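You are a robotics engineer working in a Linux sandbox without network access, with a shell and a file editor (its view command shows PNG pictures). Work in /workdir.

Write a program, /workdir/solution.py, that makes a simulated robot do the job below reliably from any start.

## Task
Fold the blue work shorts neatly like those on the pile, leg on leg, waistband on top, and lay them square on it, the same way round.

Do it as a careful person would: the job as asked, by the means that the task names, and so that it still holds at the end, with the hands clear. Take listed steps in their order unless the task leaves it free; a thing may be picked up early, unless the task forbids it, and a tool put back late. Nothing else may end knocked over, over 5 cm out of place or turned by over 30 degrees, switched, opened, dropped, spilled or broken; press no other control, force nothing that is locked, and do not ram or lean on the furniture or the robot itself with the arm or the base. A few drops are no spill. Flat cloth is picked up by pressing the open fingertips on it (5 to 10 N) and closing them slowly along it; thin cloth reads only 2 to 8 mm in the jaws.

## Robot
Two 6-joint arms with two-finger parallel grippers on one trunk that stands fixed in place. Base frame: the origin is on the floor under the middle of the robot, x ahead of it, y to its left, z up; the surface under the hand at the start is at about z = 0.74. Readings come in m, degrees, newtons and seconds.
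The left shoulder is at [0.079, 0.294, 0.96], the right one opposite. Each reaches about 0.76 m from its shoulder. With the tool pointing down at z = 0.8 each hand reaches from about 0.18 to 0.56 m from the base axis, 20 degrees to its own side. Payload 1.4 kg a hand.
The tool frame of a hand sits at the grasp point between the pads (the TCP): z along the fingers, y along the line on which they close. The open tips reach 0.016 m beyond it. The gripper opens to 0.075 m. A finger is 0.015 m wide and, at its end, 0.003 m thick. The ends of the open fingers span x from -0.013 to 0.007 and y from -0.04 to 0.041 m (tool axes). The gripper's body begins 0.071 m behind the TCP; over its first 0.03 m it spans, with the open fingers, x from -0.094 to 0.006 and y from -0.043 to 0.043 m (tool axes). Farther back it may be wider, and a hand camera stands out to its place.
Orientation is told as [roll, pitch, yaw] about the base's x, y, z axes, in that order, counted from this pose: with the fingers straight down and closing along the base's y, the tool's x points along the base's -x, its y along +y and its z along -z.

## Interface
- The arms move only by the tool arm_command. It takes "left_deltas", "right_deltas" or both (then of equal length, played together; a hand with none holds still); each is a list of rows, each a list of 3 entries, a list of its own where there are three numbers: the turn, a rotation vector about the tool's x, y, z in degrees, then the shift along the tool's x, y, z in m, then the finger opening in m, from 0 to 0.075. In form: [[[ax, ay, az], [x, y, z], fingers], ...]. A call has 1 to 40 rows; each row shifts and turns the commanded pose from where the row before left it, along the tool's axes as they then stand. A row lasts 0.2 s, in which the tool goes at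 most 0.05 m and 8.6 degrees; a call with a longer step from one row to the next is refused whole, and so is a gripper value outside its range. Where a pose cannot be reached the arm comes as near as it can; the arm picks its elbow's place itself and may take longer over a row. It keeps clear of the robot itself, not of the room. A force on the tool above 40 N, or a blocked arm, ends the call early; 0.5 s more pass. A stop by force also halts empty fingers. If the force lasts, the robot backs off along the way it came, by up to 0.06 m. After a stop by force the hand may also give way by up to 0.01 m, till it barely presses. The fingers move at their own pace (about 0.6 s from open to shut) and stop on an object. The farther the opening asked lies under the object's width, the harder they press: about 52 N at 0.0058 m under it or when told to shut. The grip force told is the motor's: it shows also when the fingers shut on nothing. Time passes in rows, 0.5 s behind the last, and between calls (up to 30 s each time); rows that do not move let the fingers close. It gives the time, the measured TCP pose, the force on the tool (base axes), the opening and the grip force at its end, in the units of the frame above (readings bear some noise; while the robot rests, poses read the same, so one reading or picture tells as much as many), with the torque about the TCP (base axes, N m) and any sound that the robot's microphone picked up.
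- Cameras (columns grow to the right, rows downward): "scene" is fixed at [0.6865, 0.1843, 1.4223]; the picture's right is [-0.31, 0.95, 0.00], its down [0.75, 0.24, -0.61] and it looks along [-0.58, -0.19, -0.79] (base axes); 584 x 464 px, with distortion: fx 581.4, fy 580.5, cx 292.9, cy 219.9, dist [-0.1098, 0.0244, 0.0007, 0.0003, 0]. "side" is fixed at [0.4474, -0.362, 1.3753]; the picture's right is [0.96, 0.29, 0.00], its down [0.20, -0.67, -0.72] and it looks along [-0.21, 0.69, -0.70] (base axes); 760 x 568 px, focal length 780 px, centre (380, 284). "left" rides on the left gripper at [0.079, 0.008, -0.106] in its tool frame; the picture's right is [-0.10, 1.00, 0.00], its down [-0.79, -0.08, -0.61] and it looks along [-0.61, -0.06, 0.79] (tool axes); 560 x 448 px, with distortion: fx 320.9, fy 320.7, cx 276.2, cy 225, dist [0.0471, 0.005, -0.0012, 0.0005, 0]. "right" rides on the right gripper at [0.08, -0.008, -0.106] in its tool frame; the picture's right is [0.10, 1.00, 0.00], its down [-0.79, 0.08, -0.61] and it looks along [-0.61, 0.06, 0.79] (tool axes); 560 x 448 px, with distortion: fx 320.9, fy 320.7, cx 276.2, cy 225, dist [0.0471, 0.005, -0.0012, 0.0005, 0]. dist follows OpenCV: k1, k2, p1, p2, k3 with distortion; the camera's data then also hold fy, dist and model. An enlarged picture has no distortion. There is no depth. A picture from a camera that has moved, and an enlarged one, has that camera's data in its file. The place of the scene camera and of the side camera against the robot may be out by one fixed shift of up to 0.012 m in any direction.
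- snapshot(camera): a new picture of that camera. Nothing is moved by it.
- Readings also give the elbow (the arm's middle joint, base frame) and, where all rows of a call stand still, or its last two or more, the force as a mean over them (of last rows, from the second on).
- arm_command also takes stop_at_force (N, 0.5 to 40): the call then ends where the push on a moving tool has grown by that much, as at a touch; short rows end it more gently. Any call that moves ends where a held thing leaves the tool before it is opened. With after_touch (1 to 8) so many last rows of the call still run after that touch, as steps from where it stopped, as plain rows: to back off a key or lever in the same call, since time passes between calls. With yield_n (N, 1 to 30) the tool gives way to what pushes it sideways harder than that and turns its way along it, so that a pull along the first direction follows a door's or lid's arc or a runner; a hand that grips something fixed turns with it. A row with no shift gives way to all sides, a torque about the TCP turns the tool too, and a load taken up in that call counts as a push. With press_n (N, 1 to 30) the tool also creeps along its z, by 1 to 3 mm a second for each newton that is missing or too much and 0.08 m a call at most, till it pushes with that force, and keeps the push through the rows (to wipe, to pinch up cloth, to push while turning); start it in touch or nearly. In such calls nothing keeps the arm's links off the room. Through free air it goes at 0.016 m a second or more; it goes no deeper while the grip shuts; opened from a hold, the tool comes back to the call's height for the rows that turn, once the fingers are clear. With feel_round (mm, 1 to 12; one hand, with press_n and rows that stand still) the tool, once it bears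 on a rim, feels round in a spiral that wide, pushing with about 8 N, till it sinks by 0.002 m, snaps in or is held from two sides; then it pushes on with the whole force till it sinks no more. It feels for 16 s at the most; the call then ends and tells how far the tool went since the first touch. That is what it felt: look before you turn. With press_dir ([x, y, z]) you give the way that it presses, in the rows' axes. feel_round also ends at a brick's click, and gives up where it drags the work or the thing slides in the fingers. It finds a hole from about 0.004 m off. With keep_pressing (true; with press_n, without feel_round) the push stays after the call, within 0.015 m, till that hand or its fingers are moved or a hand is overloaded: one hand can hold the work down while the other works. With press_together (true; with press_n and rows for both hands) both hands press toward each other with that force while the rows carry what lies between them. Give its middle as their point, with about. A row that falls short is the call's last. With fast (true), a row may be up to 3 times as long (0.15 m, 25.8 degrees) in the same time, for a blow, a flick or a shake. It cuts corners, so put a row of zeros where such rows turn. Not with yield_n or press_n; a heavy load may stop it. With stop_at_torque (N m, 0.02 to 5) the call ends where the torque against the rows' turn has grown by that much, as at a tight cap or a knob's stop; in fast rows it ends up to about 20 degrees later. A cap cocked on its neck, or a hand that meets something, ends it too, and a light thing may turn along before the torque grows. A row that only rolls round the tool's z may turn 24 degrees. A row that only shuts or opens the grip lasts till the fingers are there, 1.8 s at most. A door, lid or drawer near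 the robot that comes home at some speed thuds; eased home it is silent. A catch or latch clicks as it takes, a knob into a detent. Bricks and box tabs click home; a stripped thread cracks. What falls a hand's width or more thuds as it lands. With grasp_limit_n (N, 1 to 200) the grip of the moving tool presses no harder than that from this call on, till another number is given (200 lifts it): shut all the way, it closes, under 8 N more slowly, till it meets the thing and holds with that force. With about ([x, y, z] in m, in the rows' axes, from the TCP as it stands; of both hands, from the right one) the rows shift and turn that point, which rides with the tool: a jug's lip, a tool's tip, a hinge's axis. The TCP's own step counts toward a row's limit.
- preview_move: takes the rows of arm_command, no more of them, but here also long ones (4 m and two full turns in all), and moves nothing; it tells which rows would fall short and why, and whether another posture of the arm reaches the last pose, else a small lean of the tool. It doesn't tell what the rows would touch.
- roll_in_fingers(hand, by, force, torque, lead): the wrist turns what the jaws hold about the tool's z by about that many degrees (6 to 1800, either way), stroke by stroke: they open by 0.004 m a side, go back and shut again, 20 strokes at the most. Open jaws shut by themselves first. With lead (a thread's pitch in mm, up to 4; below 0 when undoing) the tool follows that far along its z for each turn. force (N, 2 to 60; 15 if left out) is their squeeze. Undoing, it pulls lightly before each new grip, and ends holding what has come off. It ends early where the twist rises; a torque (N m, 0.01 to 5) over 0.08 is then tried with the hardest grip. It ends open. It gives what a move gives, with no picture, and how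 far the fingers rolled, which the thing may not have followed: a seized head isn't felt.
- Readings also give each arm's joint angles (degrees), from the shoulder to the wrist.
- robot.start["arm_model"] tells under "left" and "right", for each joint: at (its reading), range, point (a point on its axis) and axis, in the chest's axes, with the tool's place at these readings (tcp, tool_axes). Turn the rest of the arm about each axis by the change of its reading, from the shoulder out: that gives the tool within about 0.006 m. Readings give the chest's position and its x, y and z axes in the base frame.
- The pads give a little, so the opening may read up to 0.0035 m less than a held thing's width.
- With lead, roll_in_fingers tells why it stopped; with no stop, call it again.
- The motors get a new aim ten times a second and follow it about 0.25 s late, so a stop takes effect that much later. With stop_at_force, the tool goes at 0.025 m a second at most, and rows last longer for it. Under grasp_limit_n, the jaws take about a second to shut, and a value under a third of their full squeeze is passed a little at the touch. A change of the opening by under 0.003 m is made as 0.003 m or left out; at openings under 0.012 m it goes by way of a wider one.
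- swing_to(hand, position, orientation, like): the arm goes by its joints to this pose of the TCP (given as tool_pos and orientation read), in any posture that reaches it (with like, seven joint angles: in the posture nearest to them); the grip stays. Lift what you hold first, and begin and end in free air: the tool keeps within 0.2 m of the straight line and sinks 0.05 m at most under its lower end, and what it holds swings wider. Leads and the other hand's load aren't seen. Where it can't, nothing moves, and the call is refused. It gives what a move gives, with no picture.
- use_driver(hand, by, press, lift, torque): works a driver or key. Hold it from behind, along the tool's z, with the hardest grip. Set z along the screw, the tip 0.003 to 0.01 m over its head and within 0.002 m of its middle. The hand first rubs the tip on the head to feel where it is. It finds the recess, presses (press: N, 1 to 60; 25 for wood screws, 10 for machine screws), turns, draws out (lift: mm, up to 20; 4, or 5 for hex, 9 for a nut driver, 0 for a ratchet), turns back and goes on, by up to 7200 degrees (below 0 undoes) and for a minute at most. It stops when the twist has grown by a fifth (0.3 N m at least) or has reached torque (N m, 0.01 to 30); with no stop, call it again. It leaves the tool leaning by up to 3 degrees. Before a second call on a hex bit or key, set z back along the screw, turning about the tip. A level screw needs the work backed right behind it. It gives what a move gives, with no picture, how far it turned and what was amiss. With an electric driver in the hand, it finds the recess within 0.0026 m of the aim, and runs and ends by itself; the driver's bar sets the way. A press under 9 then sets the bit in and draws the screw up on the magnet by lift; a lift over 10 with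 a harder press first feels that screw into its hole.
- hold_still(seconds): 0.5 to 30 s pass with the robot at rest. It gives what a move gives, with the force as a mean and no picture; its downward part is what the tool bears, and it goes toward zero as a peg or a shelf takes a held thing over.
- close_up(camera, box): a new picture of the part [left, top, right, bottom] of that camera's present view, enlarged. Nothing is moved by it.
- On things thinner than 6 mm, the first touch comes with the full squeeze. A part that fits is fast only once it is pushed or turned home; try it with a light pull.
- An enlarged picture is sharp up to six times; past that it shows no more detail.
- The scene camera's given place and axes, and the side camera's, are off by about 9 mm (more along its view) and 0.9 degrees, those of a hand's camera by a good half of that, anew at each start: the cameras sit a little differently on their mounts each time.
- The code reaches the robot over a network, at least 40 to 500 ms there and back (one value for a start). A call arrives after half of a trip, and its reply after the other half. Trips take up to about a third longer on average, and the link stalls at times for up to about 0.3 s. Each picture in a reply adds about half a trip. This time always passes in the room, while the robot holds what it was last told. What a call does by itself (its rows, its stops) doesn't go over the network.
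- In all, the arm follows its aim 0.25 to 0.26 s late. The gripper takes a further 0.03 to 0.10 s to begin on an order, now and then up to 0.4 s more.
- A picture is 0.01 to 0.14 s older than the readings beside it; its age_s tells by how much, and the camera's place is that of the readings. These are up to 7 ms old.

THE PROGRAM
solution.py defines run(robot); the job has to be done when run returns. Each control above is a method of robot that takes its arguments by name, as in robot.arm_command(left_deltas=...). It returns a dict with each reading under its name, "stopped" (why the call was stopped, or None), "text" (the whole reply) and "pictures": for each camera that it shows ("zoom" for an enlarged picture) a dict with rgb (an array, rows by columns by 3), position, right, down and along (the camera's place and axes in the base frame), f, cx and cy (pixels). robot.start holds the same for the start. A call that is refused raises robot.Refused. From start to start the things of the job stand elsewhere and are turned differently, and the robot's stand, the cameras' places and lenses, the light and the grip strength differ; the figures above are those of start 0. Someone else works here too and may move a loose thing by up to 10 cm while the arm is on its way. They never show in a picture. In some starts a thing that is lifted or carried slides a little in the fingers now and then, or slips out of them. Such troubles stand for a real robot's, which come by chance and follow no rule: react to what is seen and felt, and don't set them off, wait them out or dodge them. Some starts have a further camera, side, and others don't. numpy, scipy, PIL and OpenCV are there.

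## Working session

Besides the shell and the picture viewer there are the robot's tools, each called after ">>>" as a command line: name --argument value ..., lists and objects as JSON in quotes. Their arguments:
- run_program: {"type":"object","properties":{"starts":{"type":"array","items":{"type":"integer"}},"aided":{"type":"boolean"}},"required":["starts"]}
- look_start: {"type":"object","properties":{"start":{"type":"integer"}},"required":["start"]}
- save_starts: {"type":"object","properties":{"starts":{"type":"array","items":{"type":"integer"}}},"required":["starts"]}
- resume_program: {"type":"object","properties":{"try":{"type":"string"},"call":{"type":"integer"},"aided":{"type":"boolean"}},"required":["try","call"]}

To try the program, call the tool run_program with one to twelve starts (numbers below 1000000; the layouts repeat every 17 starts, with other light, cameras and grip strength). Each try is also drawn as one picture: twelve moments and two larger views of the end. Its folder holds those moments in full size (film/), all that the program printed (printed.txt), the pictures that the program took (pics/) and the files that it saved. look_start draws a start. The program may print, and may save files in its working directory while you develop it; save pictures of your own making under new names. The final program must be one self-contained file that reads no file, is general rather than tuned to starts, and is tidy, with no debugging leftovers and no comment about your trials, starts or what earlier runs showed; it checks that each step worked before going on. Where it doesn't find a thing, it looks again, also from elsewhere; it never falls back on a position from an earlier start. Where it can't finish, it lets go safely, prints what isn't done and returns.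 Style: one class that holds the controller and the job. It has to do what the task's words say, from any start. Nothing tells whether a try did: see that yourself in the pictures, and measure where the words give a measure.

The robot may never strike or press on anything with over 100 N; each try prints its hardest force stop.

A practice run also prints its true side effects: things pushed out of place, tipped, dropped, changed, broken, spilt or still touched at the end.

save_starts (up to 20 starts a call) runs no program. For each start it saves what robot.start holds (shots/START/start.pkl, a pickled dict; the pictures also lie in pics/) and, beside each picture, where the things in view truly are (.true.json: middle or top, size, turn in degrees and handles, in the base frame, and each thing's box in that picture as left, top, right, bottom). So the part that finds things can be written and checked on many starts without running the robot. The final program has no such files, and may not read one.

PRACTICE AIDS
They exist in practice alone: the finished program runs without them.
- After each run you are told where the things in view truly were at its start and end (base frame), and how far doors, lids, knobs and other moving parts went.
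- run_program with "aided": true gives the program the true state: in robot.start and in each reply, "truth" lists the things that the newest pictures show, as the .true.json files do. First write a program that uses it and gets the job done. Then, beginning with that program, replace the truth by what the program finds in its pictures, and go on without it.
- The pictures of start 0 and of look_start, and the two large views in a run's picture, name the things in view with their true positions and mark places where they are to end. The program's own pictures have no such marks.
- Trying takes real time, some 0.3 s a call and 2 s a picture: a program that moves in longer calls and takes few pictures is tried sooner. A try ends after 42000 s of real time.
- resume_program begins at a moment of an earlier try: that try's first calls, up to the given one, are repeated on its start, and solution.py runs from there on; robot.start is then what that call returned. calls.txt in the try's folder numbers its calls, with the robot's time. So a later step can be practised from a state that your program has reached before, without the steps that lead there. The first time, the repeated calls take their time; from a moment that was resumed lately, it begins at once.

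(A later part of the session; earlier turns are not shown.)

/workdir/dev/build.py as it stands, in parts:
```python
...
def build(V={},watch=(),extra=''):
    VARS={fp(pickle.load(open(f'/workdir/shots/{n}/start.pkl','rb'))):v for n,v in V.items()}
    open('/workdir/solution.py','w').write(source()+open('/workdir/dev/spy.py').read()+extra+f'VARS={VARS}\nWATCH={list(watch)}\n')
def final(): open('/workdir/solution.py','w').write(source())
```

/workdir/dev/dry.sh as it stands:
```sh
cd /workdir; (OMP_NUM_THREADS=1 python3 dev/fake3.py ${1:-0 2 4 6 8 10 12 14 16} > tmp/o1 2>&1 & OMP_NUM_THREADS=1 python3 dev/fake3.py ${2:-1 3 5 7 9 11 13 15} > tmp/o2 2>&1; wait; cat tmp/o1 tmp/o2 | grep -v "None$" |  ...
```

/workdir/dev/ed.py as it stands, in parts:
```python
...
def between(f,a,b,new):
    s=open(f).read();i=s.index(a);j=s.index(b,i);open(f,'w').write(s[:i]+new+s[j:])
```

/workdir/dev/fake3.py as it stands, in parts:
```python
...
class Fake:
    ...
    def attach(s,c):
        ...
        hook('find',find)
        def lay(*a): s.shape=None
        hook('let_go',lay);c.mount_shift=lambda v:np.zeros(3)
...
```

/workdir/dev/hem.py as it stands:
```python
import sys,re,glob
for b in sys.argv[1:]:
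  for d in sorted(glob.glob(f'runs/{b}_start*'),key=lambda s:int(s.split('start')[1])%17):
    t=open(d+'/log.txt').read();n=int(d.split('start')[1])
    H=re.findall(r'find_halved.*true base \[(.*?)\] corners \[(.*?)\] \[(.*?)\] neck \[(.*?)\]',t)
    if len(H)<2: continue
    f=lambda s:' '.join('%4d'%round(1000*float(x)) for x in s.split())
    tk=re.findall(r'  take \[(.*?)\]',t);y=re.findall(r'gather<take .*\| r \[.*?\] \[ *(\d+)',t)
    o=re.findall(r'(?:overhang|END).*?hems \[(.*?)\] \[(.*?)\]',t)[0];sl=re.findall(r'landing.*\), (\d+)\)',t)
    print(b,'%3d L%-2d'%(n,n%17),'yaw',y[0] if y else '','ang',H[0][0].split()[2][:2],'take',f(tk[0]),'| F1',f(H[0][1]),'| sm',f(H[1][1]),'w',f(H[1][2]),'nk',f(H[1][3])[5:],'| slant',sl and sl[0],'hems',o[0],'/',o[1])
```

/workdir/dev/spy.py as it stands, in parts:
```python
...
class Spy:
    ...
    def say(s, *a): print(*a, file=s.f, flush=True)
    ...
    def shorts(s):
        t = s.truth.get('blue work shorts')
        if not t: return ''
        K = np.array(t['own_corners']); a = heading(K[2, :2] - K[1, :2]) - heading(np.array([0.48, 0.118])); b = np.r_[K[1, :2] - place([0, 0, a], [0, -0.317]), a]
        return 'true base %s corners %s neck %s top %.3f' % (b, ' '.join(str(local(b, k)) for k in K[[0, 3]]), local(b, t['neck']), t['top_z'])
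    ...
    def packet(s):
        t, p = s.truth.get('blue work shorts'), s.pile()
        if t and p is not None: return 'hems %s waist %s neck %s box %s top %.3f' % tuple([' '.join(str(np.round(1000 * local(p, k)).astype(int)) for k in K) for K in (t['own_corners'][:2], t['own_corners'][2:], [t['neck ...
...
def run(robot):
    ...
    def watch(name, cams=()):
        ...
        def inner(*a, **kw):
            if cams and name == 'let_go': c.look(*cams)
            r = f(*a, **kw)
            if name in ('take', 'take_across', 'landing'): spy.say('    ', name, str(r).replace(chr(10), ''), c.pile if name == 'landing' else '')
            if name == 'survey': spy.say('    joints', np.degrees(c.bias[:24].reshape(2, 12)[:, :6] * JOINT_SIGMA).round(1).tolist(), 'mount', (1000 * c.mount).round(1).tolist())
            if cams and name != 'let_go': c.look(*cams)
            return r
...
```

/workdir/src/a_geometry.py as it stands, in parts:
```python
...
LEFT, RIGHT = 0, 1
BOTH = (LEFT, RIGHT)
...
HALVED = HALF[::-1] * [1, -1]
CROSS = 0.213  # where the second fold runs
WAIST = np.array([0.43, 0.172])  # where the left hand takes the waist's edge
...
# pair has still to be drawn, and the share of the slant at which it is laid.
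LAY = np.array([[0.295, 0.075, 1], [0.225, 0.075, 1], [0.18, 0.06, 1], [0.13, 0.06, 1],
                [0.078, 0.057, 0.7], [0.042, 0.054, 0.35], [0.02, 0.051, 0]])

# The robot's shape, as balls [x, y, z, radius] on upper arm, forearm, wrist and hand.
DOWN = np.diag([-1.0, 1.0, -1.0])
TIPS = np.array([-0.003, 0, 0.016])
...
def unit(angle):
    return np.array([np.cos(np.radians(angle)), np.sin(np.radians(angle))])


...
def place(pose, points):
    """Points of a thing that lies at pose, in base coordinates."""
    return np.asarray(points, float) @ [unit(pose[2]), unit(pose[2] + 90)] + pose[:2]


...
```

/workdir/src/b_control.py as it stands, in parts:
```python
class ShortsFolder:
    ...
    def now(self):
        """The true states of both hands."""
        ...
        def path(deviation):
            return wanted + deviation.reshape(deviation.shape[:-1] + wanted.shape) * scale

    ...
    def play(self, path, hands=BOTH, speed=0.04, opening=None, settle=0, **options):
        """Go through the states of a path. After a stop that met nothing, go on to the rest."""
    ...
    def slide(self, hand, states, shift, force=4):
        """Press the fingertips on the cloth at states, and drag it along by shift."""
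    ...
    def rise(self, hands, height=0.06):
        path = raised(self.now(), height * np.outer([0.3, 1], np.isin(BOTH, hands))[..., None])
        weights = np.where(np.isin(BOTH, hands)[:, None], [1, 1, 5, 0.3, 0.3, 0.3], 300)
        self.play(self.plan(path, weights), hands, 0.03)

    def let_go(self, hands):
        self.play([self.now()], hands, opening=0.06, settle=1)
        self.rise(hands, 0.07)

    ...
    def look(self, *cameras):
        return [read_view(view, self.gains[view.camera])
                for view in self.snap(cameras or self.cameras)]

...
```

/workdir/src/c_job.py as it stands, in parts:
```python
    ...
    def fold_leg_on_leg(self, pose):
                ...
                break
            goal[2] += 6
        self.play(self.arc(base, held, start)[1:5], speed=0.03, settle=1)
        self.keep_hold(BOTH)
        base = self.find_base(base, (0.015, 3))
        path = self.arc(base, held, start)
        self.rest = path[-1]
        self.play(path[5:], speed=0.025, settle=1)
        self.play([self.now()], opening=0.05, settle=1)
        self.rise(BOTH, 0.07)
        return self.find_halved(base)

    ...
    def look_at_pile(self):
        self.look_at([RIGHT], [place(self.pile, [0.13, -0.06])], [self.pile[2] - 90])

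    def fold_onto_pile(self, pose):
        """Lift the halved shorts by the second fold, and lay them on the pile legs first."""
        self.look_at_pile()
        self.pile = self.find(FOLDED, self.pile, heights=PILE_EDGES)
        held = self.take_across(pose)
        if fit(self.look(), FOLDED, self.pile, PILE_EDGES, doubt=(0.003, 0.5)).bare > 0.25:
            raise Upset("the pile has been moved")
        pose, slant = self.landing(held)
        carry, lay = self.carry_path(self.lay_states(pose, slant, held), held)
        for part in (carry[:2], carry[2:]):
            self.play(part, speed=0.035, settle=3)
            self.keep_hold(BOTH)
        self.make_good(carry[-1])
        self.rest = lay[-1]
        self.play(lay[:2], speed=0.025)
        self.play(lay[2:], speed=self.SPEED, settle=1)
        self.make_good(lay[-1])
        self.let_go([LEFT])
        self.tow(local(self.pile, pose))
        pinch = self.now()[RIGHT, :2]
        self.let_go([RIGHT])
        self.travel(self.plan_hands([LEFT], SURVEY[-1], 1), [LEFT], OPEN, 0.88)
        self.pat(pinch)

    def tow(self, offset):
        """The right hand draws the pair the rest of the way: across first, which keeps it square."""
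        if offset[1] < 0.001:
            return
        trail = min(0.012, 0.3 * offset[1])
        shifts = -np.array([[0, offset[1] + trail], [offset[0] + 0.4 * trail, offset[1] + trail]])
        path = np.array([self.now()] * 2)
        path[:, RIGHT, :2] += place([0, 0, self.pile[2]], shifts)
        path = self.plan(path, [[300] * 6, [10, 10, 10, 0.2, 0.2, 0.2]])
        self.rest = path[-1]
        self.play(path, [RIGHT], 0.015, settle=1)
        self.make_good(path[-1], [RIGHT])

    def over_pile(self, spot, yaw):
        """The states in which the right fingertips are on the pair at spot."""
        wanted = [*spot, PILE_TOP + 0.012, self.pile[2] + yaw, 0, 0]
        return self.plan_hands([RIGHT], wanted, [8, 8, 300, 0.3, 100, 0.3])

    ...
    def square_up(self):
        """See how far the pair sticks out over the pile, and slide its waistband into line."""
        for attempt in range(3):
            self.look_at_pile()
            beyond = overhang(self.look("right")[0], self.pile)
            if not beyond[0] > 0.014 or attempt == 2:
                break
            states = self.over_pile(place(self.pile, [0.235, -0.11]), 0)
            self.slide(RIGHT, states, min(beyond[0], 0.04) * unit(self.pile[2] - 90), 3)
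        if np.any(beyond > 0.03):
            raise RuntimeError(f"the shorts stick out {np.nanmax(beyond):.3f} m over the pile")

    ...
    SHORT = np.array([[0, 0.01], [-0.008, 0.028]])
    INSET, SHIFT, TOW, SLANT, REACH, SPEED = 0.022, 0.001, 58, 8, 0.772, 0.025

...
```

```bash
cd /workdir; OMP_NUM_THREADS=1 python3 dev/top.py p 0.0012 4 023 254,114,106,223,210,213,237,216,200,224,215,205 square_up:right:-1; python3 dev/hem.py 023; for s in 254 114 106 223 210 213 237 216 200 224 215 205; do echo -n "$s "; grep -E "landing|overhang|fit.*fold_onto_pile<run" runs/023_start$s/log.txt | sed -E 's/hems.*//; s/.*landing \(array\(//; s/fit.*seen/seen/; s/\|.*//; s/ +/ /g' | tr '\n' ' '; echo; done
```

```text
023 205 L1  yaw 71 ang 20 take   75  296 | F1   61 -266 | sm    7 -309 w  465 -190 nk   -4 | slant 26 hems  186 -294 /  197 -322
023 223 L2  yaw 76 ang 15 take   73  299 | F1   30 -242 | sm   20 -333 w  466 -207 nk  -15 | slant 18 hems  147 -321 /  209 -294
023 224 L3  yaw 78 ang 15 take   67  300 | F1   23 -291 | sm   11 -309 w  464 -190 nk   -5 | slant 10 hems  145 -307 /  179 -319
023 106 L4  yaw 72 ang 20 take   68  295 | F1   40 -283 | sm   10 -304 w  466 -191 nk   -4 | slant 38 hems  195 -249 /  209 -299
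023 210 L6  yaw 83 ang 18 take   64  294 | F1   23 -243 | sm   10 -297 w  463 -191 nk   -4 | slant 14 hems  174 -304 /  213 -316
023 213 L9  yaw 95 ang 14 take   67  302 | F1   32 -257 | sm   29 -336 w  464 -205 nk  -14 | slant 8 hems  147 -319 /  203 -306
023 215 L11 yaw 77 ang 13 take   89  299 | F1   57 -226 | sm   21 -325 w  466 -194 nk   -7 | slant 30 hems  133 -321 /  194 -319
023 216 L12 yaw 71 ang 19 take   64  299 | F1   43 -243 | sm   21 -320 w  467 -191 nk   -5 | slant 24 hems  137 -297 /  152 -318
023 114 L12 yaw 72 ang 19 take   63  297 | F1   43 -283 | sm   17 -308 w  466 -186 nk   -3 | slant 22 hems  159 -288 /  190 -310
023 200 L13 yaw 73 ang 23 take   71  293 | F1   65 -255 | sm   15 -314 w  459 -195 nk   -9 | slant 36 hems  156 -199 /  215 -279
023 237 L16 yaw 83 ang 14 take   83  296 | F1   27 -240 | sm   16 -339 w  462 -205 nk  -17 | slant 16 hems  143 -318 /  202 -289
023 254 L16 yaw 82 ang 15 take   82  295 | F1   21 -250 | sm   15 -343 w  465 -206 nk  -16 | slant 14 hems  142 -319 /  171 -319
254  seen 0.10 bare 0.00  [ 0.199, -0.342, 0.121]), 14) [ 0.199 -0.342 0.121]  overhang [12. -0. 5. 13.]  
114  seen 0.21 bare 0.00  [ 0.191, -0.401, 1.995]), 22) [ 0.181 -0.418 1.995]  overhang [16. 9. -6. 6.]   overhang [15. 9. -6. 8.]   overhang [14. 8. -2. 9.]  
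106  seen 0.32 bare 0.02  [ 0.347, -0.343, -2.851]), 38) [ 0.272 -0.45 -2.851]  overhang [ 8. 16. -3. 10.]  
223  seen 0.17 bare 0.00  [ 0.224, -0.344, -0.501]), 18) [ 0.224 -0.344 -0.501]  overhang [23. 11. 4. 16.]   overhang [19. 11. 5. 16.]   overhang [17. 10. 5. 17.]  
210  seen 0.25 bare 0.00  [ 0.297, -0.254, -1.297]), 14) [ 0.297 -0.254 -1.297]  overhang [10. 14. 2. 12.]  
213  seen 0.17 bare 0.01  [ 0.25 , -0.261, 2.965]), 8) [ 0.25 -0.261 2.965]  overhang [ 2. 9. -1. 12.]  
237  seen 0.10 bare 0.00  [ 0.197, -0.342, -0.108]), 16) [ 0.197 -0.342 -0.108]  overhang [ 5. 14. 8. 11.]  
216  seen 0.30 bare 0.02  [ 0.191, -0.404, 2.305]), 24) [ 0.181 -0.421 2.305]  overhang [ 13. 8. -11. 11.]  
200  seen 0.06 bare 0.00  [ 0.348, -0.34 , 2.218]), 36) [ 0.278 -0.461 2.218]  overhang [ 5. 37. 17. 6.]  
224  seen 0.30 bare 0.01  [ 0.176, -0.356, 2.699]), 10) [ 0.176 -0.356 2.699]  overhang [12. 3. -2. 9.]  
215  seen 0.25 bare 0.00  [ 0.271, -0.331, -4.945]), 30) [ 0.271 -0.331 -4.945]  overhang [ 5. -4. 4. 11.]  
205  seen 0.49 bare 0.01  [ 0.229, -0.388, 0.216]), 26) [ 0.187 -0.456 0.216]  overhang [ 5. 1. 0. 17.]  
```

View /workdir/tmp/a.png

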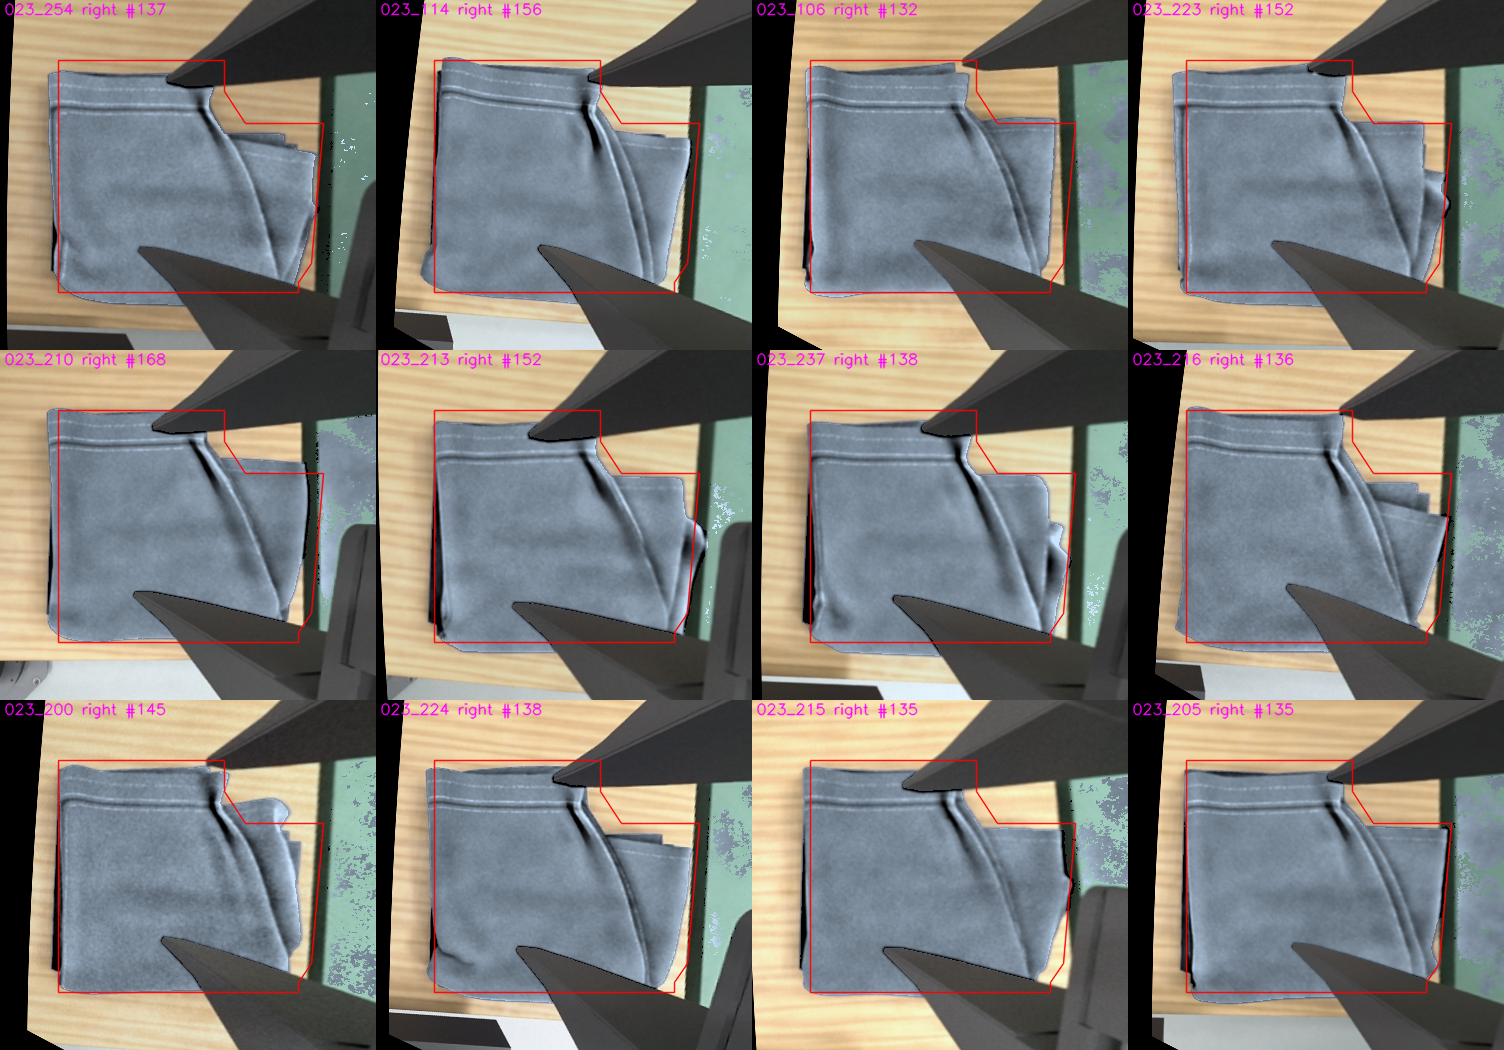

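```bash
cd /workdir; OMP_NUM_THREADS=1 python3 dev/top.py h 0.0016 6 023 223,237,254,213,224,210,215,106,216 find_halved:right:0 find_halved:right:1; for s in 223 237 254 213 224 210 215 106 216; do echo -n "$s "; grep -E "fit.*(find_base|find_halved)" runs/023_start$s/log.txt | sed -E 's/.*true base \[([^]]*)\].*neck \[[ 0-9.]* ([^]]*)\].*/\1 nk \2 |/; s/ +/ /g' | tr '\n' ' '; grep "gather<take " runs/023_start$s/log.txt | head -1 | sed -E 's/.*\] \[(.*)\] F.*/\1/'; done
```

```text
223  0.199 0.02 15.502 nk -0.001 |  0.199 0.02 15.502 nk -0.001 |  0.2 0.021 15.3 nk -0.009 |  0.2 0.021 15.3 nk -0.015 | 76.  1. 36.
237  0.195 0.018 14.725 nk -0.002 |  0.195 0.018 14.725 nk -0.003 |  0.196 0.018 14.623 nk -0.013 |  0.196 0.018 14.623 nk -0.017 | 83.  1. 33.
254  0.195 0.019 15.66 nk -0.001 |  0.195 0.019 15.818 nk -0.001 |  0.195 0.019 15.66 nk -0.013 |  0.195 0.018 15.761 nk -0.016 | 82.  1. 33.
213 0.214 0.077 8.594 nk -0.001 |  0.205 0.072 14.568 nk -0.001 |  0.205 0.072 14.568 nk -0. |  0.205 0.071 14.67 nk -0.01 |  0.205 0.071 14.568 nk -0.014 | 95. -0. 36.
224  0.2 0.02 15.919 nk -0. |  0.2 0.02 15.919 nk -0.002 |  0.202 0.02 15.616 nk -0.003 |  0.202 0.02 15.559 nk -0.005 | 78.  1. 36.
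210  0.216 0.052 18.91 nk |  0.216 0.052 18.91 nk -0.001 |  0.216 0.052 18.91 nk -0.005 |  0.216 0.051 18.945 nk -0.004 | 83.  1. 38.
215  0.197 0.017 13.791 nk |  0.197 0.017 13.791 nk -0.001 |  0.198 0.017 13.688 nk -0.005 |  0.199 0.015 14.056 nk -0.007 | 77.  0. 36.
106  0.204 -0.022 21.038 nk |  0.204 -0.022 21.038 nk -0.001 |  0.205 -0.022 20.943 nk -0.002 |  0.206 -0.022 20.781 nk -0.004 | 72.  2. 11.
216  0.203 0.002 19.203 nk -0.001 |  0.203 0.002 19.203 nk |  0.204 0.003 19.042 nk -0.004 |  0.204 0.003 19.042 nk -0.005 | 71.  1. 27.
```

View /workdir/tmp/a.png

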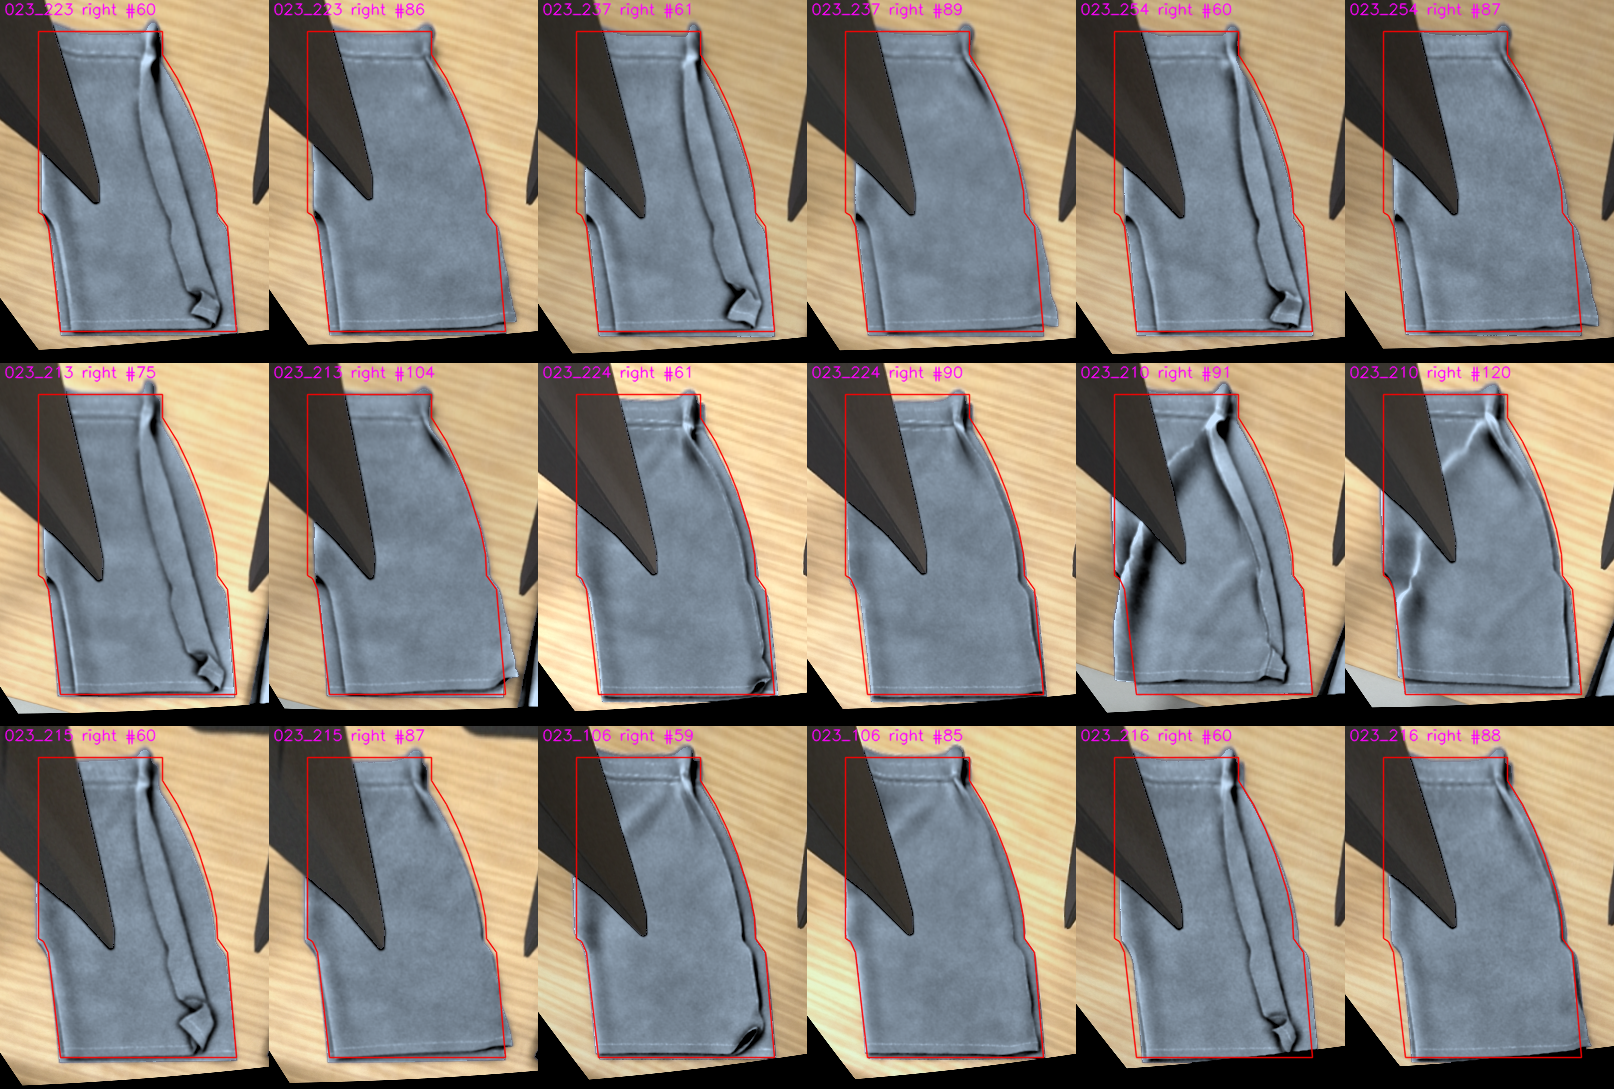

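```bash
cd /workdir; cp -r src dev/src_023; cat > dev/e23.py <<'E'
import sys;sys.path.insert(0,'dev');from ed import *
sub(G,'CROSS = 0.213 ','CROSS = 0.211 ')
between(G,'LAY = np.array(','\n# The robot','''LAY = np.array([[0.295, 0.067, 1], [0.245, 0.067, 1], [0.19, 0.067, 1], [0.13, 0.067, 1],
                [0.078, 0.061, 0.7], [0.042, 0.057, 0.35], [0.02, 0.054, 0]])
''')
sub(J,'''        self.play(lay[:2], speed=0.025)
        self.play(lay[2:], speed=self.SPEED, settle=1)
''','''        self.play(lay[:3], speed=self.SPEED)
        self.play(lay[3:], speed=self.SPEED, settle=1)
''')
sub(J,'''        self.play([self.now()], opening=0.05, settle=1)
        self.rise(BOTH, 0.07)
''','''        self.let_go(BOTH, self.RELEASE)
''')
sub(C,'''    def let_go(self, hands):
        self.play([self.now()], hands, opening=0.06, settle=1)''','''    def let_go(self, hands, opening=0.06):
        self.play([self.now()], hands, opening=opening, settle=1)''')
sub(J,'trail = min(0.012, 0.3 * offset[1])','trail = min(0.014, 0.4 * offset[1])')
sub(J,'min(beyond[0], 0.04) *','min(1.5 * beyond[0], 0.04) *')
sub(J,'INSET, SHIFT, TOW, SLANT, REACH, SPEED = 0.022, 0.001, 58, 8, 0.772, 0.025','INSET, SHIFT, TOW, SLANT, REACH, SPEED, RELEASE = 0.022, -0.003, 58, 8, 0.772, 0.025, 0.05')
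sub('/workdir/dev/spy.py',"if cams and name == 'let_go': c.look(*cams)","if cams and name == 'let_go': c.look(*cams); spy.say('    release', spy.shorts() if len(a[0]) == 2 else spy.packet())")
sub('/workdir/dev/fake3.py',"def lay(*a): s.shape=None","def lay(h,*a):\n            if len(h)==1: s.shape=None")
E
python3 dev/e23.py; cat > dev/v4.py <<'E'
import sys;sys.path.insert(0,'dev');from build import *
R=dict(RELEASE=0.022);S=dict(SPEED=0.014);X=dict(X='leg');W=dict(REACH=0.78)
V={206:{},207:{**R},232:{**R,**S},219:{**R},220:{**R,**S},230:{**R,**S},208:{**X},225:{**X,**S,**R},242:{**X,**W,**R},217:{**X,**R},234:{**X,**S},251:{**X,**W,**S,**R}}
print({k:k%17 for k in V})
extra='''
def after(c, spy):
    P=c.pile
    if hasattr(c,'X'):
        c.slide(RIGHT,c.over_pile(place(P,[0.165,-0.25]),0),0.025*unit(P[2]-90),4)
        c.look_at_pile();c.look('right');spy.say('    after',spy.packet())
'''
build(V,[('let_go',('scene','right'))],extra)
E
python3 dev/v4.py; timeout 570 bash dev/dry.sh "206 207 232 219 220 230" "208 225 242 217 234 251"
```

```text
{206: 2, 207: 3, 232: 11, 219: 15, 220: 16, 230: 9, 208: 4, 225: 4, 242: 4, 217: 13, 234: 13, 251: 13}
206 cpu 20 landing (array([ 0.216, -0.361, 3.963]), 14) [ 0.216 -0.361 3.963]
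207 cpu 22 landing (array([ 0.251, -0.347, -2.485]), 22) [ 0.251 -0.347 -2.485]
232 cpu 22 landing (array([ 0.25 , -0.35 , 1.118]), 20) [ 0.25 -0.35 1.118]
219 cpu 21 landing (array([ 0.181, -0.364, 2.096]), 12) [ 0.181 -0.364 2.096]
220 cpu 22 landing (array([ 0.188, -0.356, 4.487]), 10) [ 0.188 -0.356 4.487]
230 cpu 23 landing (array([ 0.285, -0.24 , -5.841]), 12) [ 0.285 -0.24 -5.841]
208 cpu 23 landing (array([ 0.304, -0.365, 5.096]), 26) [ 0.25 -0.472 5.096]
225 cpu 20 landing (array([ 0.324, -0.354, 1.84 ]), 30) [ 0.264 -0.458 1.84 ]
242 cpu 23 landing (array([ 0.365, -0.339, -4.582]), 38) [ 0.281 -0.451 -4.582]
217 cpu 23 landing (array([ 0.295, -0.369, 4.123]), 26) [ 0.248 -0.457 4.123]
234 cpu 25 landing (array([ 0.304, -0.367, 3.452]), 28) [ 0.251 -0.464 3.452]
251 cpu 23 landing (array([ 0.311, -0.369, 0.419]), 30) [ 0.259 -0.455 0.419] 
```

```bash
cd /workdir; ls; wc -l solution.py src/*.py; cat dev/v4.py
```

```text
dev
pics
runs
shots
solution.py
src
start0
tmp
tools_mont.py
  1173 solution.py
   394 src/a_geometry.py
   294 src/b_control.py
   396 src/c_job.py
  2257 total
import sys;sys.path.insert(0,'dev');from build import *
R=dict(RELEASE=0.022);S=dict(SPEED=0.014);X=dict(X='leg');W=dict(REACH=0.78)
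V={206:{},207:{**R},232:{**R,**S},219:{**R},220:{**R,**S},230:{**R,**S},208:{**X},225:{**X,**S,**R},242:{**X,**W,**R},217:{**X,**R},234:{**X,**S},251:{**X,**W,**S,**R}}
print({k:k%17 for k in V})
extra='''
def after(c, spy):
    P=c.pile
    if hasattr(c,'X'):
        c.slide(RIGHT,c.over_pile(place(P,[0.165,-0.25]),0),0.025*unit(P[2]-90),4)
        c.look_at_pile();c.look('right');spy.say('    after',spy.packet())
'''
build(V,[('let_go',('scene','right'))],extra)
```

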